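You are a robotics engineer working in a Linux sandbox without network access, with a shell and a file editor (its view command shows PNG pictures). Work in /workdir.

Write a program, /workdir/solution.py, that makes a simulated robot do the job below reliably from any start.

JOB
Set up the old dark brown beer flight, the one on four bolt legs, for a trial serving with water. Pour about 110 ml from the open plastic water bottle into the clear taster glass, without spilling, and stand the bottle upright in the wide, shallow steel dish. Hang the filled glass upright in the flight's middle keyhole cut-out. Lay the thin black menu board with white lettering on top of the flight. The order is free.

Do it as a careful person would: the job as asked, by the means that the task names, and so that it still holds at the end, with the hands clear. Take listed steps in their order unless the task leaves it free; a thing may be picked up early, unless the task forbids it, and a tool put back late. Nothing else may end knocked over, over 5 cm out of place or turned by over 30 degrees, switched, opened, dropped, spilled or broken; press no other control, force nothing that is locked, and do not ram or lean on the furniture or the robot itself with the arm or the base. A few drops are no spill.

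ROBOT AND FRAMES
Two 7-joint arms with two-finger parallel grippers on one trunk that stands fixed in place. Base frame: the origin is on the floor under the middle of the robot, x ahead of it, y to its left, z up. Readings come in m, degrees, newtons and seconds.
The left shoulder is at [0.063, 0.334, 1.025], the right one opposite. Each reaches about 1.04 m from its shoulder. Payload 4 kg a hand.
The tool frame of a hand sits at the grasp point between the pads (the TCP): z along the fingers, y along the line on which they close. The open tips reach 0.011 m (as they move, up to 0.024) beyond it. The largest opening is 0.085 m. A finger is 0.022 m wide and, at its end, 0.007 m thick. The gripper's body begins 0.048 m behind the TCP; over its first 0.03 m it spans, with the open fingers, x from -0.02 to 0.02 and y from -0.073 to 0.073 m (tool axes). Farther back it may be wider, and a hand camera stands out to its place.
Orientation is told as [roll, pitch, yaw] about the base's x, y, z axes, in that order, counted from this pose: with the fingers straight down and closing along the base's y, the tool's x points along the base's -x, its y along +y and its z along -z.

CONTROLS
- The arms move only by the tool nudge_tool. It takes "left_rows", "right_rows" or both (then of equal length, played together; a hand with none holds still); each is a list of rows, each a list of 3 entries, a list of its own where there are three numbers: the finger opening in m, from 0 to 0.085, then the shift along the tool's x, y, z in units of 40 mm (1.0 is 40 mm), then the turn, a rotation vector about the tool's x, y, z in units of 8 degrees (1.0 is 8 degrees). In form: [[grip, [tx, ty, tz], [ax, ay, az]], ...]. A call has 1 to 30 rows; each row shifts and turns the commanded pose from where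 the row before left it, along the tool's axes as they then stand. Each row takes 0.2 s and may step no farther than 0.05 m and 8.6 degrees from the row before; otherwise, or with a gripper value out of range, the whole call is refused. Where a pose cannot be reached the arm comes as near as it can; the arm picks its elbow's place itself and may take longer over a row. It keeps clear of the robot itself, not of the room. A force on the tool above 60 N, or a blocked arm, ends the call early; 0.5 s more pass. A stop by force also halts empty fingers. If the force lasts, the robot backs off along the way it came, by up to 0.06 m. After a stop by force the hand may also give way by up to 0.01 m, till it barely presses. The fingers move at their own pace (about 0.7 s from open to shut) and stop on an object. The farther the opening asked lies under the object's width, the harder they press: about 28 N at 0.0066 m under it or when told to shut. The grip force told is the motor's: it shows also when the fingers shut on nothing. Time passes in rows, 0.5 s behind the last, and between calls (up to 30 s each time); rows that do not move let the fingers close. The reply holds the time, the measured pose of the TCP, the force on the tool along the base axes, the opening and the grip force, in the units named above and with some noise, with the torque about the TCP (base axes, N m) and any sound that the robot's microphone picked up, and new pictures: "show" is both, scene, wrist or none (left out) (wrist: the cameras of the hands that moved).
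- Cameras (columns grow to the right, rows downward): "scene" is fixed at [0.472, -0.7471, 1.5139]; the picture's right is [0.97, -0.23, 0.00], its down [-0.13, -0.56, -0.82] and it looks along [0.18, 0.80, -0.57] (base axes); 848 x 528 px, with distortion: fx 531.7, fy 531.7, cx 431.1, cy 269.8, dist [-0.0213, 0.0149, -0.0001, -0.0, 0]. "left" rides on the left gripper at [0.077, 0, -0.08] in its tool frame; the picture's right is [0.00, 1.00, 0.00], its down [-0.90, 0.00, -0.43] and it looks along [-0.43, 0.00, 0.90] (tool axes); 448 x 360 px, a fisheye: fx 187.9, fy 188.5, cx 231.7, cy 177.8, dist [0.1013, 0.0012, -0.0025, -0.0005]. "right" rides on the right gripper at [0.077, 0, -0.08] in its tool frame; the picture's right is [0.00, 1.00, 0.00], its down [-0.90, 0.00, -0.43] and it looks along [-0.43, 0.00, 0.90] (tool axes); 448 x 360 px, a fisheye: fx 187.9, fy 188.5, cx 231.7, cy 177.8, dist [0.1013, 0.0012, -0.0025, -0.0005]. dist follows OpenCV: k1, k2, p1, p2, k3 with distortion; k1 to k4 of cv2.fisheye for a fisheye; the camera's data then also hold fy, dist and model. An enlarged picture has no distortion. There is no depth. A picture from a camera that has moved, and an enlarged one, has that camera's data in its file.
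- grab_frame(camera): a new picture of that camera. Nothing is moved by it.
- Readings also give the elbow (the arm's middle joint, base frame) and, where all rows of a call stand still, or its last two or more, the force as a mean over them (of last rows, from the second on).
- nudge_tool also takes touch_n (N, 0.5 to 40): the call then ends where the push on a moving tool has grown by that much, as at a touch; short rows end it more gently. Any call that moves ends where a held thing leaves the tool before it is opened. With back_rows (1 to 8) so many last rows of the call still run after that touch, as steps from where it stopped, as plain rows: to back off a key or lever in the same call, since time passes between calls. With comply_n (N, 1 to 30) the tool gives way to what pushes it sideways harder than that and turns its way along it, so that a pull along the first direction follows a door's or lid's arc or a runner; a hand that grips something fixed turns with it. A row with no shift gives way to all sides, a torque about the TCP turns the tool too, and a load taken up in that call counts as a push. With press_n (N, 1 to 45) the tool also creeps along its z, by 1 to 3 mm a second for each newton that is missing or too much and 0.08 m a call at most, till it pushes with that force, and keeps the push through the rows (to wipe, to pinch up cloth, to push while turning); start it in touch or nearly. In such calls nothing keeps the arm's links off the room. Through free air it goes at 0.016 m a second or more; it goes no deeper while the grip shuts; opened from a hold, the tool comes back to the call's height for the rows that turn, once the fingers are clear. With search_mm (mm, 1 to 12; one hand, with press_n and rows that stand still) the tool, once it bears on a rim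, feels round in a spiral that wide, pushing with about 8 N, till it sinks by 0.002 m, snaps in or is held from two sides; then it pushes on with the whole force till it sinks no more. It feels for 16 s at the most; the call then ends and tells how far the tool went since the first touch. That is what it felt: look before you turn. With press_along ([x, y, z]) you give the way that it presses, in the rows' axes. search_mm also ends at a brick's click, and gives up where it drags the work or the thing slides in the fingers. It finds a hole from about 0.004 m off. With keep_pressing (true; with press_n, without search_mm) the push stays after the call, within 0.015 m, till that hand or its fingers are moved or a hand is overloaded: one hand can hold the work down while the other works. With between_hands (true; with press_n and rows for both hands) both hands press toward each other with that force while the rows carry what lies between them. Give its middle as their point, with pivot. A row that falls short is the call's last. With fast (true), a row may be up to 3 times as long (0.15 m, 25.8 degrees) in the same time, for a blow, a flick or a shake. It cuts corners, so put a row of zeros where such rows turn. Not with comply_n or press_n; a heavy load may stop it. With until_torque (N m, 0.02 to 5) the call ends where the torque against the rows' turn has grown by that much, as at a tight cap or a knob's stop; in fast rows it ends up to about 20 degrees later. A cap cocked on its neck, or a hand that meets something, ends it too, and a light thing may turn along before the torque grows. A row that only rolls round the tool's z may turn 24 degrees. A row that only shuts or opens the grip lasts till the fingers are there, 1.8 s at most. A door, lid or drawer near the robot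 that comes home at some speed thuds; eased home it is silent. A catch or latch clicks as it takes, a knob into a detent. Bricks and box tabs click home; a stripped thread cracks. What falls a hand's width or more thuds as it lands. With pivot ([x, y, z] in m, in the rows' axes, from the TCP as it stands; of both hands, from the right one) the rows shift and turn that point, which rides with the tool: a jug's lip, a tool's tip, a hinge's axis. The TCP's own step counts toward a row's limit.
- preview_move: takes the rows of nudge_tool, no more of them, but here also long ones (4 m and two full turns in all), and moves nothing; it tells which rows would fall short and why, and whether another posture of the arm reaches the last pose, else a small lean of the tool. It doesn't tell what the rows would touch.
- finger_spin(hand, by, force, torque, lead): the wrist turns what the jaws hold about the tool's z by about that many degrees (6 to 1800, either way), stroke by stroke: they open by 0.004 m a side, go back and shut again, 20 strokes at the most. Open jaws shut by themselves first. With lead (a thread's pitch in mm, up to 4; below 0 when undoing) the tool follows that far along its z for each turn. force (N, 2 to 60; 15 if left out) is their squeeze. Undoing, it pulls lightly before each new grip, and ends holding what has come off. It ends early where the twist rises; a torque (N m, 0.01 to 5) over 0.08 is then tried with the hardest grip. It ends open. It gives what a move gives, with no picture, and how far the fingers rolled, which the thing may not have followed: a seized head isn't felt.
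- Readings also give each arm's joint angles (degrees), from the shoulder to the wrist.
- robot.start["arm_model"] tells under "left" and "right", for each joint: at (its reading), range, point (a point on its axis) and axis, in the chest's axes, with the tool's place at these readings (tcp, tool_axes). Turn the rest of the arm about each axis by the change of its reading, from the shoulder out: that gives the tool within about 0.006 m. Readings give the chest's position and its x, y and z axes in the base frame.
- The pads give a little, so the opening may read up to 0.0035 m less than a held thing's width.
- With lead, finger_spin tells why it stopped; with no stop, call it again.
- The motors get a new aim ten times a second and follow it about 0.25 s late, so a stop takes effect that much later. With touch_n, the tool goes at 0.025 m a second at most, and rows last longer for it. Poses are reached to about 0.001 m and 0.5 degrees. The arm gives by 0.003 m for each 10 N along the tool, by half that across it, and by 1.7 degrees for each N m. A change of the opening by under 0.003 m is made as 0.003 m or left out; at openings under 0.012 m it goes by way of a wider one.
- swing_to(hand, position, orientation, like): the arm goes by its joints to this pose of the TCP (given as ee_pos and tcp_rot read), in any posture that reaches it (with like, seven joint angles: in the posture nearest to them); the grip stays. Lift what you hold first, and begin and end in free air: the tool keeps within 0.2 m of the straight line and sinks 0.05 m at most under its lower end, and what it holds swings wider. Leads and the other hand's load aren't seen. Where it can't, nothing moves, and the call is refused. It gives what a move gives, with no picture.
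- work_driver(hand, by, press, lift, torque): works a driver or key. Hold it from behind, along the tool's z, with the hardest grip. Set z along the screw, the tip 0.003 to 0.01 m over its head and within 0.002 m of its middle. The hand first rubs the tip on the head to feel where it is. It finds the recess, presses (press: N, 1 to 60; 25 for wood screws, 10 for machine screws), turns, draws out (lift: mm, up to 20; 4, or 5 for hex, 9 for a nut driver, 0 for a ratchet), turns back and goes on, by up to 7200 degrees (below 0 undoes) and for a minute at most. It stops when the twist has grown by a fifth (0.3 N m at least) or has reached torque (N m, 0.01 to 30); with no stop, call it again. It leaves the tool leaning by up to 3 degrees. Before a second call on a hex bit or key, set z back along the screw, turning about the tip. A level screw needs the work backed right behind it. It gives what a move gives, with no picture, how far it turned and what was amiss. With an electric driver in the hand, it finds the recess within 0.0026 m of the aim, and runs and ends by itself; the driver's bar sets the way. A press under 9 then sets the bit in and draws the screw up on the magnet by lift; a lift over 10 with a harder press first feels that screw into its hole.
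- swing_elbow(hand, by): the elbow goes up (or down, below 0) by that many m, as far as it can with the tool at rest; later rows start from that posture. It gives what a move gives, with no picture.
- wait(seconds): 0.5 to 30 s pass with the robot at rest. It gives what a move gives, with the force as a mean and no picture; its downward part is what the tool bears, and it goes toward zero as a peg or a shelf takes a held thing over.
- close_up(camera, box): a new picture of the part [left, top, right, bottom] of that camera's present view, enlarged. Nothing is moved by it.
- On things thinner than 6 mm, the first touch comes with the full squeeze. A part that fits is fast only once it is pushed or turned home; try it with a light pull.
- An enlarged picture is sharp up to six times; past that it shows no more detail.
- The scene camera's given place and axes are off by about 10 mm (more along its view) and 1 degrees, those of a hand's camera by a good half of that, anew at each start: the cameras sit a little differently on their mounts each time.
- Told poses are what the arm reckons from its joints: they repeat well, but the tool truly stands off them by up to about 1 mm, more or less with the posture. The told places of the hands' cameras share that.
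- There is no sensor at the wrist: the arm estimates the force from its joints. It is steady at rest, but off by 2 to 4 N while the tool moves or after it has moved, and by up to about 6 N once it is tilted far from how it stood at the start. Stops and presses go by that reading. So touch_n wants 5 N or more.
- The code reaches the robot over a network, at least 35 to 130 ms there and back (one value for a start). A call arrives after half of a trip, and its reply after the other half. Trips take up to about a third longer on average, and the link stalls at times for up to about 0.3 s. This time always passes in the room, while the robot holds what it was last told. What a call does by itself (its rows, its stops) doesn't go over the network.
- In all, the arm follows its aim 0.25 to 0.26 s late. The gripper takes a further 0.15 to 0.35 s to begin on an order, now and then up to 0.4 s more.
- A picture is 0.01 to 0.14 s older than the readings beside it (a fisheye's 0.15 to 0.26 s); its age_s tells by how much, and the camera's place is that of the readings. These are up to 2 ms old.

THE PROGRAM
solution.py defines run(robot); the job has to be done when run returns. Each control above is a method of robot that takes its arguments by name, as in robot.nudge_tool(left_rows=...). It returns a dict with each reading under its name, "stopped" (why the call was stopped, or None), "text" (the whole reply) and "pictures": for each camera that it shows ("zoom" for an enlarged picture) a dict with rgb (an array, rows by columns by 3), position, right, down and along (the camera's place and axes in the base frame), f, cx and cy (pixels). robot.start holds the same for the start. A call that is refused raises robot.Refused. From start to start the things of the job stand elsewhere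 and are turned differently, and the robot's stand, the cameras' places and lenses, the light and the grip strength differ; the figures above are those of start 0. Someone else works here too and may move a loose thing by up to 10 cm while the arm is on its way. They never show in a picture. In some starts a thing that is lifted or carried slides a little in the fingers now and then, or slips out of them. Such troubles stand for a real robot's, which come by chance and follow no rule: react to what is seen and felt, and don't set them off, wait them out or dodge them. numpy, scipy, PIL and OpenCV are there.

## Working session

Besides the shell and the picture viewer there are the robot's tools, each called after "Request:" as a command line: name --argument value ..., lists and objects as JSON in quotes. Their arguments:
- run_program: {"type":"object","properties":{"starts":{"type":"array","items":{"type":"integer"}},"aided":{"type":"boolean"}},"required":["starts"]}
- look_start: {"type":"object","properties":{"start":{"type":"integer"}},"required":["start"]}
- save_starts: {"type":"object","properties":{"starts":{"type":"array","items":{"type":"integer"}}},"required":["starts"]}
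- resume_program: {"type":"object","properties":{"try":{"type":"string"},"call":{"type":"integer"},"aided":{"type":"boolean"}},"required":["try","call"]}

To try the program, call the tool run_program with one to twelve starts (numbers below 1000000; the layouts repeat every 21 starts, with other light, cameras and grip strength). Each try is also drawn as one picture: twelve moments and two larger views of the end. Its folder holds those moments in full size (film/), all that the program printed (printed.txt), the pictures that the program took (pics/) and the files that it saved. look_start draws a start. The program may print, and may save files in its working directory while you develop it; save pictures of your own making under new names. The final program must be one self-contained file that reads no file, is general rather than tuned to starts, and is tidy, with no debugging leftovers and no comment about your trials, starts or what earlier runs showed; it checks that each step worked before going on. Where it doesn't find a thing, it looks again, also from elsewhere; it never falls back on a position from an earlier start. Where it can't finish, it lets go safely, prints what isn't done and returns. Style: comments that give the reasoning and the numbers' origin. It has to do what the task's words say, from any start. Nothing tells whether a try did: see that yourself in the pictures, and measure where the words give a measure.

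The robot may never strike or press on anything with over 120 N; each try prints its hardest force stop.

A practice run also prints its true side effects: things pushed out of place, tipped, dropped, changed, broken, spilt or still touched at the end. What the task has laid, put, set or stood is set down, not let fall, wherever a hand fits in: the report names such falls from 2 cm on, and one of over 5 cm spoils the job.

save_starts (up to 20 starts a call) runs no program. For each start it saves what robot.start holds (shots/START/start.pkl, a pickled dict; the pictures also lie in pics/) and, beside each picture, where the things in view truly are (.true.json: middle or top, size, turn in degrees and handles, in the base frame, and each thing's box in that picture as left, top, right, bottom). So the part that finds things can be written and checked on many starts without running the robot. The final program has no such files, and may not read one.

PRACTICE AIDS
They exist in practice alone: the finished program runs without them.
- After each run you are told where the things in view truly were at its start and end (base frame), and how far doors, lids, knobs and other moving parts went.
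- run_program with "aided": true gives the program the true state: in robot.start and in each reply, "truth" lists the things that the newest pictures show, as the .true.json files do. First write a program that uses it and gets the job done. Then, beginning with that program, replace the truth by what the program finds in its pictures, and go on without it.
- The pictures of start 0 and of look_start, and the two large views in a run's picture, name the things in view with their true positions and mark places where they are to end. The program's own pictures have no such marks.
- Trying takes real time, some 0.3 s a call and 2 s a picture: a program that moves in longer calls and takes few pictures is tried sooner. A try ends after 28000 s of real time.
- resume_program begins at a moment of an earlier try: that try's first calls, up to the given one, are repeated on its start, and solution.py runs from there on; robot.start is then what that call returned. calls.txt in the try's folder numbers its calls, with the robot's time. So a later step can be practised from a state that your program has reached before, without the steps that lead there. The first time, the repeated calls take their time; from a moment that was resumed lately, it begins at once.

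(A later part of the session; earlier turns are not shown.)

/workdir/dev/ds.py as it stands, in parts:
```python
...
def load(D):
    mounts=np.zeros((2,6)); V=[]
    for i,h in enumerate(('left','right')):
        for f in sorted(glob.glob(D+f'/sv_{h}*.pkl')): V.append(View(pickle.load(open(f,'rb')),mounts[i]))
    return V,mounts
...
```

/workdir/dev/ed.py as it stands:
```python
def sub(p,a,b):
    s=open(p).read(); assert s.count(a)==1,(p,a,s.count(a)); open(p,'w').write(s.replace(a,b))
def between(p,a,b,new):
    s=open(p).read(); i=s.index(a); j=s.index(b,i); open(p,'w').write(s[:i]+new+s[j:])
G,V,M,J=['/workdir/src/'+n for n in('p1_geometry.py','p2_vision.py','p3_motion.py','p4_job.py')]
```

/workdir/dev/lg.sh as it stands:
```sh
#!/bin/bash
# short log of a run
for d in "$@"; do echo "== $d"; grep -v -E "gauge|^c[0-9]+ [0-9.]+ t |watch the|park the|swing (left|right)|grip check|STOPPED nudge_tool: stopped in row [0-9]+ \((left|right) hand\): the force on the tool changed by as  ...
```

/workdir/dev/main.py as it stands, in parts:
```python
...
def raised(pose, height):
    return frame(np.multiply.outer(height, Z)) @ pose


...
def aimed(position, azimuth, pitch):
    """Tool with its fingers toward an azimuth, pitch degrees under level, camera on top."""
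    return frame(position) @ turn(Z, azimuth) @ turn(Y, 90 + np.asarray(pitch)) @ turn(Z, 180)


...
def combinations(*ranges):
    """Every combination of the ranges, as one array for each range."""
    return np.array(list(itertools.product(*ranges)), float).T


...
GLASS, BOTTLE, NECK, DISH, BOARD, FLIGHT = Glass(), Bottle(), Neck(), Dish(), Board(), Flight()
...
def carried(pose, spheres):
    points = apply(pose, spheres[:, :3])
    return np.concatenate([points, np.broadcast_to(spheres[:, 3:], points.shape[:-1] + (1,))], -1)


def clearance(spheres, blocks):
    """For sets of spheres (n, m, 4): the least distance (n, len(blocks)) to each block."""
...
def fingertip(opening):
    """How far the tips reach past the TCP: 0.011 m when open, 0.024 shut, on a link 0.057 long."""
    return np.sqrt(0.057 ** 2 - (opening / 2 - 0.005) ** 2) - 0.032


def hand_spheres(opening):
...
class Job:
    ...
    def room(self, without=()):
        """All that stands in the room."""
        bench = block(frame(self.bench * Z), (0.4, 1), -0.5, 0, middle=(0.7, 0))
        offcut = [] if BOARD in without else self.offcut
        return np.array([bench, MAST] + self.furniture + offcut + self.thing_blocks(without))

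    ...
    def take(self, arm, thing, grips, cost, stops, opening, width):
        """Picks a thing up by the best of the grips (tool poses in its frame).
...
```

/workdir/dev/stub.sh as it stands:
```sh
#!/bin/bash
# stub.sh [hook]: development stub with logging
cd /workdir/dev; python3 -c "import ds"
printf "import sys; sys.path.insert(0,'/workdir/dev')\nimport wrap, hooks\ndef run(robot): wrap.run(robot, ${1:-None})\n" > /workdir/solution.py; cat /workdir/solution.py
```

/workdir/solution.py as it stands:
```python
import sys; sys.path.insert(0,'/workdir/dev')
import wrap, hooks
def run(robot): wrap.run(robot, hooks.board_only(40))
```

Request:
run_program --starts '[2,9,16]' --aided true

```text
start 2: the program ran to its end; ended at 190 s after 85 calls; force stops 0; side effects: none; picture: runs/023_start2/film.png
truly, at the start (base frame, m): water bottle middle [0.813, -0.141, 0.966], turned 91.0 degrees; taster glass middle [0.485, 0.066, 0.913], turned -23.0 degrees; steel parts dish middle [0.518, -0.195, 0.881], turned -113.0 degrees; old beer flight second keyhole top [0.802, 0.1, 0.906], turned -90.0 degrees; menu board middle [0.6, 0.18, 0.881], turned -90.0 degrees; old beer flight middle [0.833, 0.1, 0.959], turned -90.0 degrees; cherry offcut middle [0.6, 0.18, 0.87], turned -90.0 degrees
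truly, at the end (base frame, m): water bottle middle [0.813, -0.141, 0.966], turned 91.0 degrees; taster glass middle [0.485, 0.066, 0.913], turned -23.0 degrees; steel parts dish middle [0.518, -0.195, 0.881], turned -113.0 degrees; old beer flight second keyhole top [0.802, 0.1, 0.906], turned -90.0 degrees; menu board middle [0.869, 0.097, 0.97], turned -90.0 degrees; old beer flight middle [0.833, 0.1, 0.959], turned -90.0 degrees; grimy carriage bolt middle [0.777, 0.234, 0.917], turned -90.0 degrees; small-headed carriage bolt middle [0.775, -0.033, 0.917], turned -90.0 degrees; grimy carriage bolt middle [0.893, 0.233, 0.917], turned -90.0 degrees; grimy carriage bolt middle [0.891, -0.025, 0.917], turned -90.0 degrees; work light button middle [0.71, 0.418, 1.153], slid to -0.0 (shut 0.0, open 0.002); first toolbox latch middle [1.006, 0.161, 0.958], turned to -0.0 degrees (shut 0.0, open 80.0); cherry offcut middle [0.6, 0.18, 0.87], turned -90.0 degrees; second toolbox latch middle [1.006, -0.072, 0.958], turned to -0.0 degrees (shut 0.0, open 80.0); toolbox handle middle [1.102, 0.045, 1.021], turned to -0.0 degrees (shut 0.0, open 90.0); lid middle [0.55, -0.43, 0.866], turned -90.0 degrees
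truly, parts that move: work light button slides from 0 (shut) to 2 (open) mm: -0 at the start, -0 to -0 on the way, -0 at the end; first toolbox latch turns from 0 (shut) to 80 (open) degrees: -0 at the start, -0 to -0 on the way, -0 at the end; second toolbox latch turns from 0 (shut) to 80 (open) degrees: -0 at the start, -0 to -0 on the way, -0 at the end; top tool drawer slides from 0 (shut) to 360 (open) mm: 0 at the start, 0 to 0 on the way, 0 at the end; middle tool drawer slides from 0 (shut) to 360 (open) mm: 0 at the start, 0 to 0 on the way, 0 at the end; toolbox lid turns from 0 (shut) to 100 (open) degrees: -0 at the start, -0 to -0 on the way, -0 at the end; toolbox handle turns from 0 (shut) to 90 (open) degrees: -0 at the start, -0 to -0 on the way, -0 at the end
Trouble while trying to lay the menu board on the flight: hook.
Done, with 0 ml in the glass.

start 9: the program ran to its end; ended at 191 s after 85 calls; force stops 0; side effects: none; picture: runs/023_start9/film.png
truly, at the start (base frame, m): water bottle middle [0.717, -0.075, 0.966], turned -31.0 degrees; taster glass middle [0.43, 0.139, 0.913], turned -97.0 degrees; steel parts dish middle [0.493, -0.188, 0.881], turned 48.0 degrees; old beer flight second keyhole top [0.752, 0.15, 0.906], turned -90.0 degrees; menu board middle [0.55, 0.23, 0.881], turned -90.0 degrees; old beer flight middle [0.783, 0.15, 0.959], turned -90.0 degrees; work light button middle [0.66, 0.468, 1.153], slid to -0.0 (shut 0.0, open 0.002); cherry offcut middle [0.55, 0.23, 0.87], turned -90.0 degrees; lid middle [0.5, -0.38, 0.866], turned -90.0 degrees; grimy carriage bolt middle [0.727, 0.284, 0.917], turned -90.0 degrees
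truly, at the end (base frame, m): water bottle middle [0.717, -0.075, 0.966], turned -31.0 degrees; taster glass middle [0.43, 0.139, 0.913], turned -97.0 degrees; steel parts dish middle [0.493, -0.188, 0.881], turned 48.0 degrees; old beer flight second keyhole top [0.752, 0.15, 0.906], turned -90.0 degrees; menu board middle [0.817, 0.149, 0.97], turned -91.0 degrees; old beer flight middle [0.783, 0.15, 0.959], turned -90.0 degrees; grimy carriage bolt middle [0.727, 0.284, 0.917], turned -90.0 degrees; grimy carriage bolt middle [0.843, 0.283, 0.917], turned -90.0 degrees; work light button middle [0.66, 0.468, 1.153], slid to -0.0 (shut 0.0, open 0.002); small-headed carriage bolt middle [0.725, 0.017, 0.917], turned -90.0 degrees; first toolbox latch middle [0.956, 0.212, 0.958], turned to -0.0 degrees (shut 0.0, open 80.0); grimy carriage bolt middle [0.841, 0.025, 0.917], turned -90.0 degrees; cherry offcut middle [0.55, 0.23, 0.87], turned -90.0 degrees; lid middle [0.5, -0.38, 0.866], turned -90.0 degrees; toolbox handle middle [1.052, 0.095, 1.021], turned to -0.0 degrees (shut 0.0, open 90.0); second toolbox latch middle [0.956, -0.022, 0.958], turned to -0.0 degrees (shut 0.0, open 80.0)
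truly, parts that move: work light button slides from 0 (shut) to 2 (open) mm: -0 at the start, -0 to -0 on the way, -0 at the end; first toolbox latch turns from 0 (shut) to 80 (open) degrees: -0 at the start, -0 to -0 on the way, -0 at the end; second toolbox latch turns from 0 (shut) to 80 (open) degrees: -0 at the start, -0 to -0 on the way, -0 at the end; top tool drawer slides from 0 (shut) to 360 (open) mm: 0 at the start, 0 to 0 on the way, 0 at the end; middle tool drawer slides from 0 (shut) to 360 (open) mm: 0 at the start, 0 to 0 on the way, 0 at the end; toolbox handle turns from 0 (shut) to 90 (open) degrees: -0 at the start, -0 to -0 on the way, -0 at the end; toolbox lid turns from 0 (shut) to 100 (open) degrees: -0 at the start, -0 to -0 on the way, -0 at the end
Trouble while trying to lay the menu board on the flight: hook.
Done, with 0 ml in the glass.

start 16: the program ran to its end; ended at 187 s after 83 calls; force stops 0; side effects: none; picture: runs/023_start16/film.png
truly, at the start (base frame, m): water bottle middle [0.816, -0.037, 0.966], turned -19.0 degrees; taster glass middle [0.457, 0.171, 0.913], turned -150.0 degrees; steel parts dish middle [0.499, -0.016, 0.881], turned -46.0 degrees; old beer flight second keyhole top [0.752, 0.2, 0.906], turned -90.0 degrees; menu board middle [0.55, 0.28, 0.881], turned -90.0 degrees; old beer flight middle [0.783, 0.2, 0.959], turned -90.0 degrees; lid middle [0.5, -0.33, 0.866], turned -90.0 degrees
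truly, at the end (base frame, m): water bottle middle [0.816, -0.037, 0.966], turned -19.0 degrees; taster glass middle [0.457, 0.171, 0.913], turned -150.0 degrees; steel parts dish middle [0.499, -0.016, 0.881], turned -46.0 degrees; old beer flight second keyhole top [0.752, 0.2, 0.906], turned -90.0 degrees; menu board middle [0.817, 0.199, 0.97], turned -90.0 degrees; old beer flight middle [0.783, 0.2, 0.959], turned -90.0 degrees; grimy carriage bolt middle [0.727, 0.334, 0.917], turned -90.0 degrees; grimy carriage bolt middle [0.843, 0.333, 0.917], turned -90.0 degrees; small-headed carriage bolt middle [0.725, 0.067, 0.917], turned -90.0 degrees; grimy carriage bolt middle [0.841, 0.075, 0.917], turned -90.0 degrees; first toolbox latch middle [0.956, 0.262, 0.958], turned to -0.0 degrees (shut 0.0, open 80.0); cherry offcut middle [0.55, 0.28, 0.87], turned -90.0 degrees; lid middle [0.5, -0.33, 0.866], turned -90.0 degrees; toolbox handle middle [1.052, 0.145, 1.021], turned to -0.0 degrees (shut 0.0, open 90.0); second toolbox latch middle [0.956, 0.028, 0.958], turned to -0.0 degrees (shut 0.0, open 80.0); toolbox lid middle [1.064, 0.145, 0.988], turned to -0.0 degrees (shut 0.0, open 100.0)
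truly, parts that move: second toolbox latch turns from 0 (shut) to 80 (open) degrees: -0 at the start, -0 to -0 on the way, -0 at the end; first toolbox latch turns from 0 (shut) to 80 (open) degrees: -0 at the start, -0 to -0 on the way, -0 at the end; top tool drawer slides from 0 (shut) to 360 (open) mm: 0 at the start, 0 to 0 on the way, 0 at the end; middle tool drawer slides from 0 (shut) to 360 (open) mm: 0 at the start, 0 to 0 on the way, 0 at the end; toolbox handle turns from 0 (shut) to 90 (open) degrees: -0 at the start, -0 to -0 on the way, -0 at the end; toolbox lid turns from 0 (shut) to 100 (open) degrees: -0 at the start, -0 to -0 on the way, -0 at the end
Trouble while trying to lay the menu board on the flight: hook.
Done, with 0 ml in the glass.
```

```bash
cd /workdir/dev; ./lg.sh 023_start2 | cut -c1-120 | sed -n 14,40p; ./stub.sh "hooks.board_only(0)"
```

```text
c37 94.7 put the menu board down: 8 of 81, cost 5.9
c37 94.7 put spot 0 level 0.07 swerve 0.00 az -50 lean 0
c40 102.3 down: aim 0.0093 real 0.0093 force [-0.6, 0.8, 1.0]
c41 103.6 down: aim 0.0094 real 0.0094 force [-0.2, 0.7, 1.2]
c44 110.1 Trouble while trying to lay the menu board on the flight: hook.
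c44 110.1 look for the menu board: 70 of 117, cost 0.5
c48 114.8 look for the menu board: 70 of 117, cost 1.5
c54 129.1 look for the menu board: 70 of 117, cost 2.0
c58 134.0 [8] detect menu board at 0.871: 1.74 / 1.22 err [-0.3 -0.1 -0.4] tilt 8
c58 134.0 take the menu board: 28 of 36, cost 4.6
c58 134.0 grip az -38 pitch 59 
c64 148.7 [9] detect menu board at 0.869: 2.07 / 1.48 err [-1.4 -0.3 -2. ] tilt 8
c67 151.2 [10] detect menu board at 0.869: 1.53 / 1.42 err [-0.8 -0.6 -2.3] tilt 8
c69 154.8 width 0.0499 force 36.5
c70 156.6 put the menu board down: 12 of 162, cost 16.5
c70 156.6 put spot 8 level 0.14 swerve 0.00 az -41 lean 32
c72 165.3 route cost 0.0; watch az 60 pitch 30 at [ 0.7 -0.13 1.17] cost 1.3
c76 172.6 [11] detect flight at 0.859: 0.56 / 0.35 err [-1.3 -0.5 -0.6] tilt 0
c79 178.7 down: aim 0.0000 real 0.0008 force [0.0, 1.0, -0.5]
c83 182.8 [12] detect menu board at 0.968: 1.19 / 1.13 err [-0.9 1.6 -0.6] tilt 0
c85 190.4 Done, with 0 ml in the glass.
c85 190.4 end cpu 61

import sys; sys.path.insert(0,'/workdir/dev')
import wrap, hooks
def run(robot): wrap.run(robot, hooks.board_only(0))
```

Request:
run_program --starts '[2,11,15]' --aided true

```text
start 2: the program ran to its end; ended at 191 s after 85 calls; force stops 0; side effects: none; picture: runs/024_start2/film.png
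truly, at the start (base frame, m): water bottle middle [0.813, -0.141, 0.966], turned 91.0 degrees; taster glass middle [0.485, 0.066, 0.913], turned -23.0 degrees; steel parts dish middle [0.518, -0.195, 0.881], turned -113.0 degrees; old beer flight second keyhole top [0.802, 0.1, 0.906], turned -90.0 degrees; menu board middle [0.6, 0.18, 0.881], turned -90.0 degrees; old beer flight middle [0.833, 0.1, 0.959], turned -90.0 degrees; cherry offcut middle [0.6, 0.18, 0.87], turned -90.0 degrees
truly, at the end (base frame, m): water bottle middle [0.813, -0.141, 0.966], turned 91.0 degrees; taster glass middle [0.485, 0.066, 0.913], turned -23.0 degrees; steel parts dish middle [0.518, -0.195, 0.881], turned -113.0 degrees; old beer flight second keyhole top [0.802, 0.1, 0.906], turned -90.0 degrees; menu board middle [0.871, 0.097, 0.97], turned -89.0 degrees; old beer flight middle [0.833, 0.1, 0.959], turned -90.0 degrees; grimy carriage bolt middle [0.777, 0.234, 0.917], turned -90.0 degrees; work light button middle [0.71, 0.418, 1.153], slid to -0.0 (shut 0.0, open 0.002); grimy carriage bolt middle [0.893, 0.233, 0.917], turned -90.0 degrees; small-headed carriage bolt middle [0.775, -0.033, 0.917], turned -90.0 degrees; first toolbox latch middle [1.006, 0.161, 0.958], turned to -0.0 degrees (shut 0.0, open 80.0); grimy carriage bolt middle [0.891, -0.025, 0.917], turned -90.0 degrees; cherry offcut middle [0.6, 0.18, 0.87], turned -90.0 degrees; toolbox handle middle [1.102, 0.045, 1.021], turned to -0.0 degrees (shut 0.0, open 90.0); lid middle [0.55, -0.43, 0.866], turned -90.0 degrees; second toolbox latch middle [1.006, -0.072, 0.958], turned to -0.0 degrees (shut 0.0, open 80.0)
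truly, parts that move: work light button slides from 0 (shut) to 2 (open) mm: -0 at the start, -0 to -0 on the way, -0 at the end; first toolbox latch turns from 0 (shut) to 80 (open) degrees: -0 at the start, -0 to -0 on the way, -0 at the end; second toolbox latch turns from 0 (shut) to 80 (open) degrees: -0 at the start, -0 to -0 on the way, -0 at the end; top tool drawer slides from 0 (shut) to 360 (open) mm: 0 at the start, 0 to 0 on the way, 0 at the end; middle tool drawer slides from 0 (shut) to 360 (open) mm: 0 at the start, 0 to 0 on the way, 0 at the end; toolbox lid turns from 0 (shut) to 100 (open) degrees: -0 at the start, -0 to -0 on the way, -0 at the end; toolbox handle turns from 0 (shut) to 90 (open) degrees: -0 at the start, -0 to -0 on the way, -0 at the end
Trouble while trying to lay the menu board on the flight: hook.
Done, with 0 ml in the glass.

start 11: the program ran to its end; ended at 180 s after 85 calls; force stops 0; side effects: none; picture: runs/024_start11/film.png
truly, at the start (base frame, m): water bottle middle [0.721, -0.059, 0.966], turned -42.0 degrees; taster glass middle [0.53, 0.064, 0.913], turned 153.0 degrees; steel parts dish middle [0.506, -0.134, 0.881], turned 176.0 degrees; old beer flight second keyhole top [0.752, 0.15, 0.906], turned -90.0 degrees; menu board middle [0.55, 0.23, 0.881], turned -90.0 degrees; old beer flight middle [0.783, 0.15, 0.959], turned -90.0 degrees; cherry offcut middle [0.55, 0.23, 0.87], turned -90.0 degrees; work light button middle [0.66, 0.468, 1.153], slid to -0.0 (shut 0.0, open 0.002); lid middle [0.5, -0.38, 0.866], turned -90.0 degrees; grimy carriage bolt middle [0.727, 0.284, 0.917], turned -90.0 degrees
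truly, at the end (base frame, m): water bottle middle [0.721, -0.059, 0.966], turned -42.0 degrees; taster glass middle [0.53, 0.064, 0.913], turned 153.0 degrees; steel parts dish middle [0.506, -0.134, 0.881], turned 176.0 degrees; old beer flight second keyhole top [0.752, 0.15, 0.906], turned -90.0 degrees; menu board middle [0.821, 0.149, 0.97], turned -89.0 degrees; old beer flight middle [0.783, 0.15, 0.959], turned -90.0 degrees; grimy carriage bolt middle [0.727, 0.284, 0.917], turned -90.0 degrees; work light button middle [0.66, 0.468, 1.153], slid to -0.0 (shut 0.0, open 0.002); grimy carriage bolt middle [0.843, 0.283, 0.917], turned -90.0 degrees; first toolbox latch middle [0.956, 0.212, 0.958], turned to -0.0 degrees (shut 0.0, open 80.0); small-headed carriage bolt middle [0.725, 0.017, 0.917], turned -90.0 degrees; grimy carriage bolt middle [0.841, 0.025, 0.917], turned -90.0 degrees; cherry offcut middle [0.55, 0.23, 0.87], turned -90.0 degrees; lid middle [0.5, -0.38, 0.866], turned -90.0 degrees; toolbox handle middle [1.052, 0.095, 1.021], turned to -0.0 degrees (shut 0.0, open 90.0); second toolbox latch middle [0.956, -0.022, 0.958], turned to -0.0 degrees (shut 0.0, open 80.0)
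truly, parts that move: work light button slides from 0 (shut) to 2 (open) mm: -0 at the start, -0 to -0 on the way, -0 at the end; first toolbox latch turns from 0 (shut) to 80 (open) degrees: -0 at the start, -0 to -0 on the way, -0 at the end; second toolbox latch turns from 0 (shut) to 80 (open) degrees: -0 at the start, -0 to -0 on the way, -0 at the end; top tool drawer slides from 0 (shut) to 360 (open) mm: 0 at the start, 0 to 0 on the way, 0 at the end; middle tool drawer slides from 0 (shut) to 360 (open) mm: 0 at the start, 0 to 0 on the way, 0 at the end; toolbox handle turns from 0 (shut) to 90 (open) degrees: -0 at the start, -0 to -0 on the way, -0 at the end; toolbox lid turns from 0 (shut) to 100 (open) degrees: -0 at the start, -0 to -0 on the way, -0 at the end
Trouble while trying to lay the menu board on the flight: hook.
Done, with 0 ml in the glass.

start 15: the program ran to its end; ended at 225 s after 108 calls; force stops 0; side effects: none; picture: runs/024_start15/film.png
truly, at the start (base frame, m): water bottle middle [0.682, -0.069, 0.966], turned 143.0 degrees; taster glass middle [0.634, 0.091, 0.913], turned 77.0 degrees; steel parts dish middle [0.453, -0.035, 0.881], turned 80.0 degrees; old beer flight second keyhole top [0.752, 0.2, 0.906], turned -90.0 degrees; menu board middle [0.55, 0.28, 0.881], turned -90.0 degrees; old beer flight middle [0.783, 0.2, 0.959], turned -90.0 degrees; cherry offcut middle [0.55, 0.28, 0.87], turned -90.0 degrees; lid middle [0.5, -0.33, 0.866], turned -90.0 degrees
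truly, at the end (base frame, m): water bottle middle [0.682, -0.069, 0.966], turned 143.0 degrees; taster glass middle [0.634, 0.091, 0.913], turned 77.0 degrees; steel parts dish middle [0.453, -0.035, 0.881], turned 80.0 degrees; old beer flight second keyhole top [0.753, 0.198, 0.906], turned -90.0 degrees; menu board middle [0.821, 0.197, 0.97], turned 91.0 degrees; old beer flight middle [0.784, 0.198, 0.959], turned -90.0 degrees; grimy carriage bolt middle [0.728, 0.333, 0.917], turned -90.0 degrees; grimy carriage bolt middle [0.844, 0.331, 0.917], turned -90.0 degrees; first toolbox latch middle [0.956, 0.262, 0.958], turned to -0.0 degrees (shut 0.0, open 80.0); small-headed carriage bolt middle [0.727, 0.065, 0.917], turned -90.0 degrees; grimy carriage bolt middle [0.844, 0.074, 0.917], turned -90.0 degrees; cherry offcut middle [0.553, 0.276, 0.87], turned -90.0 degrees; lid middle [0.5, -0.33, 0.866], turned -90.0 degrees; toolbox handle middle [1.052, 0.145, 1.021], turned to -0.0 degrees (shut 0.0, open 90.0); second toolbox latch middle [0.956, 0.028, 0.958], turned to -0.0 degrees (shut 0.0, open 80.0); toolbox lid middle [1.064, 0.145, 0.988], turned to -0.0 degrees (shut 0.0, open 100.0)
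truly, parts that move: second toolbox latch turns from 0 (shut) to 80 (open) degrees: -0 at the start, -0 to -0 on the way, -0 at the end; first toolbox latch turns from 0 (shut) to 80 (open) degrees: -0 at the start, -0 to -0 on the way, -0 at the end; top tool drawer slides from 0 (shut) to 360 (open) mm: 0 at the start, 0 to 0 on the way, 0 at the end; middle tool drawer slides from 0 (shut) to 360 (open) mm: 0 at the start, 0 to 0 on the way, 0 at the end; work light button slides from 0 (shut) to 2 (open) mm: -0 at the start, -0 to -0 on the way, -0 at the end; toolbox handle turns from 0 (shut) to 90 (open) degrees: -0 at the start, -0 to -0 on the way, -0 at the end; toolbox lid turns from 0 (shut) to 100 (open) degrees: -0 at the start, -0 to -0 on the way, -0 at the end
Trouble while trying to lay the menu board on the flight: hook.
Trouble while trying to lay the menu board on the flight: the left arm stopped: stopped in row 29 (left hand): the held thing left the tool; the commanded pose is now the measured one.
Done, with 0 ml in the glass.
```

```bash
cd /workdir/dev; ./lg.sh 024_start15 | cut -c1-170 | sed -n 13,50p
```

```text
c37 96.0 HOOK put aside menu board
c37 96.0 put the menu board down: 26 of 81, cost 6.2
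c37 96.0 put spot 0 level 0.07 swerve 0.00 az -90 lean 0
c40 103.4 down: aim 0.0050 real 0.0050 force [-3.3, 0.9, 2.1]
c41 104.8 down: aim 0.0049 real 0.0049 force [-2.0, 0.8, 1.9]
c44 111.0 Trouble while trying to lay the menu board on the flight: hook.
c44 111.0 look for the menu board: 71 of 117, cost 0.5
c48 114.9 look for the menu board: 71 of 117, cost 1.9
c54 129.9 look for the menu board: 71 of 117, cost 1.3
c58 134.2 [8] detect menu board at 0.860: 2.11 / 1.48 err [ 0.8 -0.2 -0.4] tilt 0
c58 134.2 take the menu board: 36 of 36, cost 6.6
c58 134.2 grip az 90 pitch 78 
c62 142.2 [9] detect menu board at 0.860: 2.36 / 1.67 err [ 0.6 0.3 -0.4] tilt 0
c65 144.7 [10] detect menu board at 0.860: 2.28 / 1.64 err [ 0.6 0.7 -0.4] tilt 0
c67 148.2 width 0.0500 force 33.1
c68 150.0 put the menu board down: 46 of 162, cost 12.2
c68 150.0 put spot 14 level 0.07 swerve 0.00 az -32 lean 20
c69 156.7 STOPPED nudge_tool: stopped in row 29 (left hand): the held thing left the tool; the commanded pose is now the measured one
c69 156.7 Trouble while trying to lay the menu board on the flight: the left arm stopped: stopped in row 29 (left hand): the held thing left the tool; the commanded pose 
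c71 160.5 look for the menu board: 65 of 117, cost 0.5
c75 164.1 look for the menu board: 65 of 117, cost 1.2
c79 171.1 look for the menu board: 65 of 117, cost 2.1
c83 176.4 [11] detect menu board at 0.873: 1.88 / 1.26 err [ 1.2 -0.8 -0.8] tilt 8
c83 176.4 take the menu board: 10 of 36, cost 0.6
c83 176.4 grip az 44 pitch 71 
c87 184.1 [12] detect menu board at 0.874: 2.14 / 1.33 err [ 1.1 -0.5 -0.4] tilt 8
c90 186.5 [13] detect menu board at 0.873: 1.98 / 1.57 err [ 1.6 -0.1 -1. ] tilt 8
c92 190.1 width 0.0500 force 32.6
c93 191.9 put the menu board down: 30 of 162, cost 12.3
c93 191.9 put spot 14 level 0.14 swerve 0.00 az -54 lean 20
c95 202.3 route cost 0.0; watch az 20 pitch 45 at [0.61 0.14 1.17] cost 0.8
c99 207.9 [14] detect flight at 0.860: 0.69 / 0.47 err [ 1.4 -0.8 -0.4] tilt 0
c102 214.6 down: aim 0.0000 real 0.0002 force [-1.9, -0.2, 2.6]
c106 219.1 [15] detect menu board at 0.969: 1.38 / 1.06 err [ 0.1 0. -0.4] tilt 0
c108 224.8 Done, with 0 ml in the glass.
c108 224.8 end cpu 64
```

View /workdir/runs/024_start15/film.png

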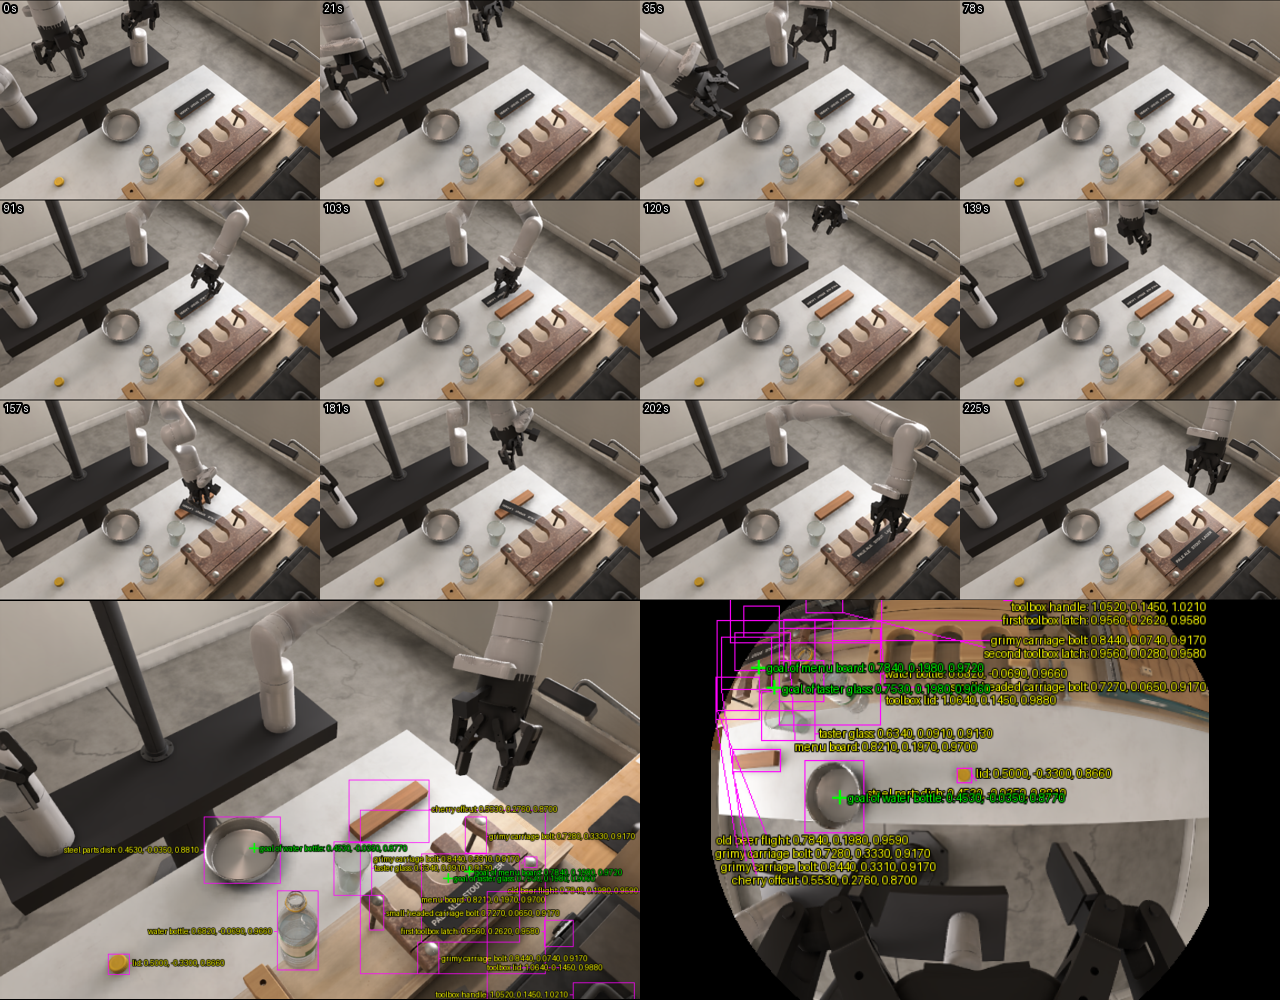

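```bash
cd /workdir/dev; python3 - <<'EOF'
from ed import *
between(J,'            # The hand leans along the board, which','        # To reach far','''            # The hand leans along the board, which keeps its camera over it and its wrist low.
            side, lean, offset = combinations((1, -1), (0, 12, 25), (0, 0.03, -0.03))
            reach = fingertip(width) * np.cos(np.radians(lean)) + 0.011 * np.sin(np.radians(lean))
            grips = aimed(np.c_[0 * side, side * offset, reach - 0.005], -90 * side, 90 - lean)
            # The tips go 5 mm under the board. If it lies flat on something, they come straight
            # down and just bear on that, so that the pads' whole ends hold it.
            tips = carried(self.at[BOARD] @ grips, hand_spheres(width))
            lift = np.clip(-clearance(tips, self.room(without=(BOARD,))).min(1), 0, 0.004)
            cost = np.where(lift > 0, 30 + lean + (offset != 0), (25 - lean) / 10 + (0.03 - offset) / 0.03)
            self.take(arm, BOARD, raised(grips, lift), cost, stops=(0.12, 0.05), opening=width + 0.024, width=width)
''')
EOF
./stub.sh "hooks.board_only(0)"; python3 plan_test.py q 0 1
```

```text
import sys; sys.path.insert(0,'/workdir/dev')
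import wrap, hooks
def run(robot): wrap.run(robot, hooks.board_only(0))
0 ok 9s 14/18 0.7 | 14/162 12.3 | 37/117 0.1 | 35/117 2.2 | 24/80 2.7 | 15/144 1.1 | 22/68 0.6 | 84/9792 1.9 | 39/171 1.0 | 17/117 0.2 | 14/117 4.4 | 36/60 1.1 | 70/117 2.3 | 12/117 0.1 | 12/117 4.4
1 ok 9s 12/18 2.9 | 7/162 15.4 | 25/117 0.1 | 23/117 2.8 | 40/80 1.4 | 52/144 5.2 | 32/68 0.8 | 88/9792 6.0 | 91/171 1.8 | 16/117 0.2 | 13/117 4.4 | 43/60 1.4 | 82/117 2.0 | 8/117 0.1 | 8/117 4.3
```

Request:
run_program --starts '[2,15,19]' --aided true

```text
start 2: the program ran to its end; ended at 1369 s after 685 calls; force stops 0; side effects: none; picture: runs/025_start2/film.png
truly, at the start (base frame, m): water bottle middle [0.813, -0.141, 0.966], turned 91.0 degrees; taster glass middle [0.485, 0.066, 0.913], turned -23.0 degrees; steel parts dish middle [0.518, -0.195, 0.881], turned -113.0 degrees; old beer flight second keyhole top [0.802, 0.1, 0.906], turned -90.0 degrees; menu board middle [0.6, 0.18, 0.881], turned -90.0 degrees; old beer flight middle [0.833, 0.1, 0.959], turned -90.0 degrees; cherry offcut middle [0.6, 0.18, 0.87], turned -90.0 degrees
truly, at the end (base frame, m): water bottle middle [0.813, -0.141, 0.966], turned 91.0 degrees; taster glass middle [0.485, 0.066, 0.913], turned -23.0 degrees; steel parts dish middle [0.518, -0.195, 0.881], turned -113.0 degrees; old beer flight second keyhole top [0.802, 0.1, 0.906], turned -90.0 degrees; menu board middle [0.532, 0.256, 0.861], turned -91.0 degrees; old beer flight middle [0.833, 0.1, 0.959], turned -90.0 degrees; work light button middle [0.71, 0.418, 1.153], slid to -0.0 (shut 0.0, open 0.002); cherry offcut middle [0.603, 0.18, 0.87], turned -92.0 degrees; grimy carriage bolt middle [0.777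, 0.234, 0.917], turned -90.0 degrees; lid middle [0.55, -0.43, 0.866], turned -90.0 degrees; grimy carriage bolt middle [0.893, 0.233, 0.917], turned -90.0 degrees
truly, parts that move: work light button slides from 0 (shut) to 2 (open) mm: -0 at the start, -0 to -0 on the way, -0 at the end; first toolbox latch turns from 0 (shut) to 80 (open) degrees: -0 at the start, -0 to -0 on the way, -0 at the end; second toolbox latch turns from 0 (shut) to 80 (open) degrees: -0 at the start, -0 to -0 on the way, -0 at the end; top tool drawer slides from 0 (shut) to 360 (open) mm: 0 at the start, 0 to 0 on the way, 0 at the end; middle tool drawer slides from 0 (shut) to 360 (open) mm: 0 at the start, 0 to 0 on the way, 0 at the end
Trouble while trying to lay the menu board on the flight: hook.
Trouble while trying to lay the menu board on the flight: the fingers did not close on the menu board.
Trouble while trying to lay the menu board on the flight: the fingers did not close on the menu board.
Trouble while trying to lay the menu board on the flight: the fingers did not close on the menu board.
Trouble while trying to lay the menu board on the flight: the fingers did not close on the menu board.
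Trouble while trying to lay the menu board on the flight: the fingers did not close on the menu board.
Trouble while trying to lay the menu board on the flight: the fingers did not close on the menu board.
Trouble while trying to lay the menu board on the flight: the fingers did not close on the menu board.
Trouble while trying to lay the menu board on the flight: the fingers did not close on the menu board.
Trouble while trying to lay the menu board on the flight: the fingers did not close on the menu board.
Trouble while trying to lay the menu board on the flight: the fingers did not close on the menu board.
Trouble while trying to lay the menu board on the flight: the fingers did not close on the menu board.
Trouble while trying to lay the menu board on the flight: the fingers did not close on the menu board.
Trouble while trying to lay the menu board on the flight: the fingers did not close on the menu board.
Trouble while trying to lay the menu board on the flight: the fingers did not close on the menu board.
Trouble while trying to lay the menu board on the flight: the fingers did not close on the menu board.
Trouble while trying to lay the menu board on the flight: the fingers did not close on the menu board.
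Trouble while trying to lay the menu board on the flight: the fingers did not close on the menu board.
Trouble while trying to lay the menu board on the flight: the fingers did not close on the menu board.
Trouble while trying to lay the menu board on the flight: the fingers did not close on the menu board.
Trouble while trying to lay the menu board on the flight: the fingers did not close on the menu board.
Trouble while trying to lay the menu board on the flight: the fingers did not close on the menu board.
Trouble while trying to lay the menu board on the flight: the fingers did not close on the menu board.
Trouble while trying to lay the menu board on the flight: the fingers did not close on the menu board.
Not done: lay the menu board on the flight.

start 15: the program ran to its end; ended at 1413 s after 684 calls; force stops 0; side effects: offcut was pushed out of place; picture: runs/025_start15/film.png
truly, at the start (base frame, m): water bottle middle [0.682, -0.069, 0.966], turned 143.0 degrees; taster glass middle [0.634, 0.091, 0.913], turned 77.0 degrees; steel parts dish middle [0.453, -0.035, 0.881], turned 80.0 degrees; old beer flight second keyhole top [0.752, 0.2, 0.906], turned -90.0 degrees; menu board middle [0.55, 0.28, 0.881], turned -90.0 degrees; old beer flight middle [0.783, 0.2, 0.959], turned -90.0 degrees; cherry offcut middle [0.55, 0.28, 0.87], turned -90.0 degrees; lid middle [0.5, -0.33, 0.866], turned -90.0 degrees
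truly, at the end (base frame, m): water bottle middle [0.682, -0.069, 0.966], turned 143.0 degrees; taster glass middle [0.634, 0.091, 0.913], turned 77.0 degrees; steel parts dish middle [0.453, -0.035, 0.881], turned 80.0 degrees; old beer flight second keyhole top [0.752, 0.2, 0.906], turned -90.0 degrees; menu board middle [0.489, 0.278, 0.861], turned -91.0 degrees; old beer flight middle [0.783, 0.2, 0.959], turned -90.0 degrees; cherry offcut middle [0.559, 0.279, 0.87], turned -92.0 degrees; grimy carriage bolt middle [0.727, 0.334, 0.917], turned -90.0 degrees; lid middle [0.5, -0.33, 0.866], turned -90.0 degrees; small-headed carriage bolt middle [0.725, 0.067, 0.917], turned -90.0 degrees; grimy carriage bolt middle [0.843, 0.333, 0.917], turned -90.0 degrees; oak flight board middle [0.78, -0.3, 0.975], turned -90.0 degrees
truly, parts that move: second toolbox latch turns from 0 (shut) to 80 (open) degrees: -0 at the start, -0 to -0 on the way, -0 at the end; first toolbox latch turns from 0 (shut) to 80 (open) degrees: -0 at the start, -0 to -0 on the way, -0 at the end; top tool drawer slides from 0 (shut) to 360 (open) mm: 0 at the start, 0 to 0 on the way, 0 at the end; middle tool drawer slides from 0 (shut) to 360 (open) mm: 0 at the start, 0 to 0 on the way, 0 at the end; work light button slides from 0 (shut) to 2 (open) mm: -0 at the start, -0 to -0 on the way, -0 at the end
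Trouble while trying to lay the menu board on the flight: hook.
Trouble while trying to lay the menu board on the flight: the fingers did not close on the menu board.
Trouble while trying to lay the menu board on the flight: the fingers did not close on the menu board.
Trouble while trying to lay the menu board on the flight: the fingers did not close on the menu board.
Trouble while trying to lay the menu board on the flight: the fingers did not close on the menu board.
Trouble while trying to lay the menu board on the flight: the fingers did not close on the menu board.
Trouble while trying to lay the menu board on the flight: the fingers did not close on the menu board.
Trouble while trying to lay the menu board on the flight: the fingers did not close on the menu board.
Trouble while trying to lay the menu board on the flight: the fingers did not close on the menu board.
Trouble while trying to lay the menu board on the flight: the fingers did not close on the menu board.
Trouble while trying to lay the menu board on the flight: the fingers did not close on the menu board.
Trouble while trying to lay the menu board on the flight: the fingers did not close on the menu board.
Trouble while trying to lay the menu board on the flight: the fingers did not close on the menu board.
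Trouble while trying to lay the menu board on the flight: the fingers did not close on the menu board.
Trouble while trying to lay the menu board on the flight: the fingers did not close on the menu board.
Trouble while trying to lay the menu board on the flight: the fingers did not close on the menu board.
Trouble while trying to lay the menu board on the flight: the fingers did not close on the menu board.
Trouble while trying to lay the menu board on the flight: the fingers did not close on the menu board.
Trouble while trying to lay the menu board on the flight: the fingers did not close on the menu board.
Trouble while trying to lay the menu board on the flight: the fingers did not close on the menu board.
Trouble while trying to lay the menu board on the flight: the fingers did not close on the menu board.
Trouble while trying to lay the menu board on the flight: the fingers did not close on the menu board.
Trouble while trying to lay the menu board on the flight: the fingers did not close on the menu board.
Trouble while trying to lay the menu board on the flight: the fingers did not close on the menu board.
Not done: lay the menu board on the flight.

start 19: the program ran to its end; ended at 1485 s after 693 calls; force stops 0; side effects: none; picture: runs/025_start19/film.png
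truly, at the start (base frame, m): water bottle middle [0.78, -0.166, 0.966], turned 69.0 degrees; taster glass middle [0.456, 0.037, 0.913], turned -129.0 degrees; steel parts dish middle [0.551, -0.253, 0.881], turned 21.0 degrees; old beer flight second keyhole top [0.752, 0.1, 0.906], turned -90.0 degrees; menu board middle [0.55, 0.18, 0.881], turned -90.0 degrees; old beer flight middle [0.783, 0.1, 0.959], turned -90.0 degrees; cherry offcut middle [0.55, 0.18, 0.87], turned -90.0 degrees; work light button middle [0.66, 0.418, 1.153], slid to -0.0 (shut 0.0, open 0.002)
truly, at the end (base frame, m): water bottle middle [0.78, -0.166, 0.966], turned 69.0 degrees; taster glass middle [0.456, 0.037, 0.913], turned -129.0 degrees; steel parts dish middle [0.551, -0.253, 0.881], turned 21.0 degrees; old beer flight second keyhole top [0.752, 0.1, 0.906], turned -90.0 degrees; menu board middle [0.475, 0.179, 0.861], turned -90.0 degrees; old beer flight middle [0.783, 0.1, 0.959], turned -90.0 degrees; cherry offcut middle [0.55, 0.18, 0.87], turned -90.0 degrees; work light button middle [0.66, 0.418, 1.153], slid to -0.0 (shut 0.0, open 0.002); grimy carriage bolt middle [0.727, 0.234, 0.917], turned -90.0 degrees; lid middle [0.5, -0.43, 0.866], turned -90.0 degrees; small-headed carriage bolt middle [0.725, -0.033, 0.917], turned -90.0 degrees
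truly, parts that move: work light button slides from 0 (shut) to 2 (open) mm: -0 at the start, -0 to -0 on the way, -0 at the end; first toolbox latch turns from 0 (shut) to 80 (open) degrees: -0 at the start, -0 to -0 on the way, -0 at the end; second toolbox latch turns from 0 (shut) to 80 (open) degrees: -0 at the start, -0 to -0 on the way, -0 at the end; top tool drawer slides from 0 (shut) to 360 (open) mm: 0 at the start, 0 to 0 on the way, 0 at the end; middle tool drawer slides from 0 (shut) to 360 (open) mm: 0 at the start, 0 to 0 on the way, 0 at the end
Trouble while trying to lay the menu board on the flight: hook.
Trouble while trying to lay the menu board on the flight: the fingers did not close on the menu board.
Trouble while trying to lay the menu board on the flight: the fingers did not close on the menu board.
Trouble while trying to lay the menu board on the flight: the fingers did not close on the menu board.
Trouble while trying to lay the menu board on the flight: the fingers did not close on the menu board.
Trouble while trying to lay the menu board on the flight: the fingers did not close on the menu board.
Trouble while trying to lay the menu board on the flight: the fingers did not close on the menu board.
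Trouble while trying to lay the menu board on the flight: the fingers did not close on the menu board.
Trouble while trying to lay the menu board on the flight: the fingers did not close on the menu board.
Trouble while trying to lay the menu board on the flight: the fingers did not close on the menu board.
Trouble while trying to lay the menu board on the flight: the fingers did not close on the menu board.
Trouble while trying to lay the menu board on the flight: the fingers did not close on the menu board.
Trouble while trying to lay the menu board on the flight: the fingers did not close on the menu board.
Trouble while trying to lay the menu board on the flight: the fingers did not close on the menu board.
Trouble while trying to lay the menu board on the flight: the fingers did not close on the menu board.
Trouble while trying to lay the menu board on the flight: the fingers did not close on the menu board.
Trouble while trying to lay the menu board on the flight: the fingers did not close on the menu board.
Trouble while trying to lay the menu board on the flight: the fingers did not close on the menu board.
Trouble while trying to lay the menu board on the flight: the fingers did not close on the menu board.
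Trouble while trying to lay the menu board on the flight: the fingers did not close on the menu board.
Trouble while trying to lay the menu board on the flight: the fingers did not close on the menu board.
Trouble while trying to lay the menu board on the flight: the fingers did not close on the menu board.
Trouble while trying to lay the menu board on the flight: the fingers did not close on the menu board.
Trouble while trying to lay the menu board on the flight: the fingers did not close on the menu board.
Not done: lay the menu board on the flight.
```

```bash
cd /workdir/dev; for s in 2 15 19; do ./lg.sh 025_start$s | grep -E "width|bench|grip az" | cut -c1-60 | head -12; done; grep -E "down:|bench|width" ../runs/024_start*/log.txt | cut -c1-120 | grep -v "grip check"
```

```text
c26 44.3 bench 0.8598
c27 77.7 grip az -90 pitch 65 
c36 92.6 width 0.0499 force 36.9
c58 131.8 grip az 90 pitch 90 
c67 147.1 width 0.0353 force 0.7
c83 175.3 grip az -90 pitch 90 
c92 188.5 width 0.0353 force 1.1
c108 216.0 grip az 90 pitch 90 
c117 231.2 width 0.0353 force 0.9
c148 274.4 bench 0.8574
c150 307.8 grip az 90 pitch 90 
c159 322.6 width 0.0355 force 3.4
c26 45.1 bench 0.8594
c27 78.6 grip az -90 pitch 65 
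c36 94.4 width 0.0500 force 33.0
c58 134.4 grip az 91 pitch 90 
c67 149.6 width 0.0352 force 1.3
c81 177.5 grip az -89 pitch 90 
c90 193.7 width 0.0352 force 0.9
c106 222.4 grip az 91 pitch 90 
c115 237.1 width 0.0355 force 2.2
c147 282.9 bench 0.8590
c149 316.6 grip az 91 pitch 90 
c158 332.3 width 0.0360 force 0.0
c26 45.5 bench 0.8597
c27 79.1 grip az -90 pitch 65 
c36 94.7 width 0.0502 force 42.0
c58 134.2 grip az 90 pitch 90 
c67 148.5 width 0.0353 force 1.3
c83 180.0 grip az -90 pitch 90 
c92 194.7 width 0.0353 force 1.6
c108 223.6 grip az 90 pitch 90 
c117 238.7 width 0.0353 force 2.3
c148 284.7 bench 0.8620
c150 318.4 grip az 90 pitch 90 
c159 334.2 width 0.0347 force 0.1
../runs/024_start11/log.txt:c26 38.9 bench 0.8594
../runs/024_start11/log.txt:c36 87.4 width 0.0500 force 30.9
../runs/024_start11/log.txt:c37 89.2 put the menu board down: 15 of 81, cost 6.5
../runs/024_start11/log.txt:c40 96.4 down: aim 0.0051 real 0.0051 force [-0.5, 0.1, 1.2]
../runs/024_start11/log.txt:c41 97.7 down: aim 0.0051 real 0.0051 force [-0.9, 1.2, 1.0]
../runs/024_start11/log.txt:c69 149.9 width 0.0500 force 30.3
../runs/024_start11/log.txt:c70 151.7 put the menu board down: 21 of 162, cost 11.6
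../runs/024_start11/log.txt:c79 171.0 down: aim 0.0000 real 0.0002 force [-0.4, -0.7, 0.2]
../runs/024_start15/log.txt:c26 44.9 bench 0.8596
../runs/024_start15/log.txt:c36 94.2 width 0.0500 force 32.8
../runs/024_start15/log.txt:c37 96.0 put the menu board down: 26 of 81, cost 6.2
../runs/024_start15/log.txt:c40 103.4 down: aim 0.0050 real 0.0050 force [-3.3, 0.9, 2.1]
../runs/024_start15/log.txt:c41 104.8 down: aim 0.0049 real 0.0049 force [-2.0, 0.8, 1.9]
../runs/024_start15/log.txt:c67 148.2 width 0.0500 force 33.1
../runs/024_start15/log.txt:c68 150.0 put the menu board down: 46 of 162, cost 12.2
../runs/024_start15/log.txt:c92 190.1 width 0.0500 force 32.6
../runs/024_start15/log.txt:c93 191.9 put the menu board down: 30 of 162, cost 12.3
../runs/024_start15/log.txt:c102 214.6 down: aim 0.0000 real 0.0002 force [-1.9, -0.2, 2.6]
../runs/024_start2/log.txt:c26 44.2 bench 0.8591
../runs/024_start2/log.txt:c36 92.9 width 0.0499 force 36.6
../runs/024_start2/log.txt:c37 94.7 put the menu board down: 7 of 81, cost 8.4
../runs/024_start2/log.txt:c40 102.3 down: aim 0.0060 real 0.0060 force [0.7, 0.6, 1.6]
../runs/024_start2/log.txt:c41 103.8 down: aim 0.0060 real 0.0060 force [0.8, 0.6, 1.6]
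../runs/024_start2/log.txt:c69 156.2 width 0.0499 force 37.2
../runs/024_start2/log.txt:c70 157.9 put the menu board down: 8 of 162, cost 14.5
../runs/024_start2/log.txt:c79 179.8 down: aim 0.0000 real 0.0009 force [-0.2, 0.5, 2.8]
```

```bash
cd /workdir/dev; grep -E "grip az" ../runs/024_start*/log.txt | cut -c1-80; grep -vE "swing|detect|look for|grip|width|take the|did not close" ../runs/025_start15/log.txt | cut -c1-200 | tail -20; python3 - <<'EOF'
import json,glob
names=set()
for f in glob.glob('/workdir/shots/15/pics/*.true.json')+glob.glob('/workdir/shots/36/pics/*.true.json'):
    for t in json.load(open(f))['things']: names.add((t['name'],tuple(t.get('centre',[]))))
for n in sorted(names): print(n)
EOF
```

```text
../runs/024_start11/log.txt:c27 72.3 grip az -90 pitch 65 joints [-13.  27.  -0.
../runs/024_start11/log.txt:c58 126.0 grip az -90 pitch 65 joints [-16.  15.  -0
../runs/024_start15/log.txt:c27 78.3 grip az -90 pitch 65 joints [-15.  28.  -0.
../runs/024_start15/log.txt:c58 134.2 grip az 90 pitch 78 joints [  22.   18.   
../runs/024_start15/log.txt:c83 176.4 grip az 44 pitch 71 joints [ 22.  21.   0.
../runs/024_start2/log.txt:c27 77.6 grip az -90 pitch 65 joints [ -7.  35.  -0. 
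../runs/024_start2/log.txt:c58 131.8 grip az -89 pitch 65 joints [-18.  22.  -0.
c37 96.2 put spot 0 level 0.07 swerve 0.00 az -90 lean 0
c40 103.5 STOPPED nudge_tool: stopped in row 11 (left hand): the force on the tool changed by as much as was asked; the commanded pose now lies on the row's line, as far along as the tool got
c40 103.5 down: aim 0.0051 real 0.0051 force [-2.7, -0.5, 1.7]
c41 104.8 STOPPED nudge_tool: stopped in row 4 (left hand): the force on the tool changed by as much as was asked; the commanded pose now lies on the row's line, as far along as the tool got
c41 104.8 down: aim 0.0051 real 0.0051 force [-2.1, 0.5, 2.2]
c44 111.1 Trouble while trying to lay the menu board on the flight: hook.
c117 242.4 park the hand: 15 of 18, cost 0.5
c147 282.9 bench 0.8590
c147 282.9 park the hand: 18 of 18, cost 0.3
c237 510.7 park the hand: 14 of 18, cost 0.5
c267 550.7 bench 0.8595
c267 550.7 park the hand: 18 of 18, cost 0.3
c451 922.7 park the hand: 13 of 18, cost 0.4
c480 960.9 bench 0.8600
c480 960.9 park the hand: 18 of 18, cost 0.3
c570 1177.3 park the hand: 13 of 18, cost 0.5
c600 1217.3 bench 0.8605
c600 1217.3 park the hand: 18 of 18, cost 0.3
c684 1413.1 Not done: lay the menu board on the flight.
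c684 1413.1 end cpu 375
('cherry offcut', (0.55, 0.28, 0.87))
('lid', (0.5, -0.33, 0.866))
('menu board', (0.55, 0.28, 0.881))
('old beer flight', (0.783, 0.2, 0.959))
('old beer flight second keyhole', ())
('steel parts dish', (0.453, -0.035, 0.881))
('taster glass', (0.634, 0.091, 0.913))
('water bottle', (0.682, -0.069, 0.966))
```

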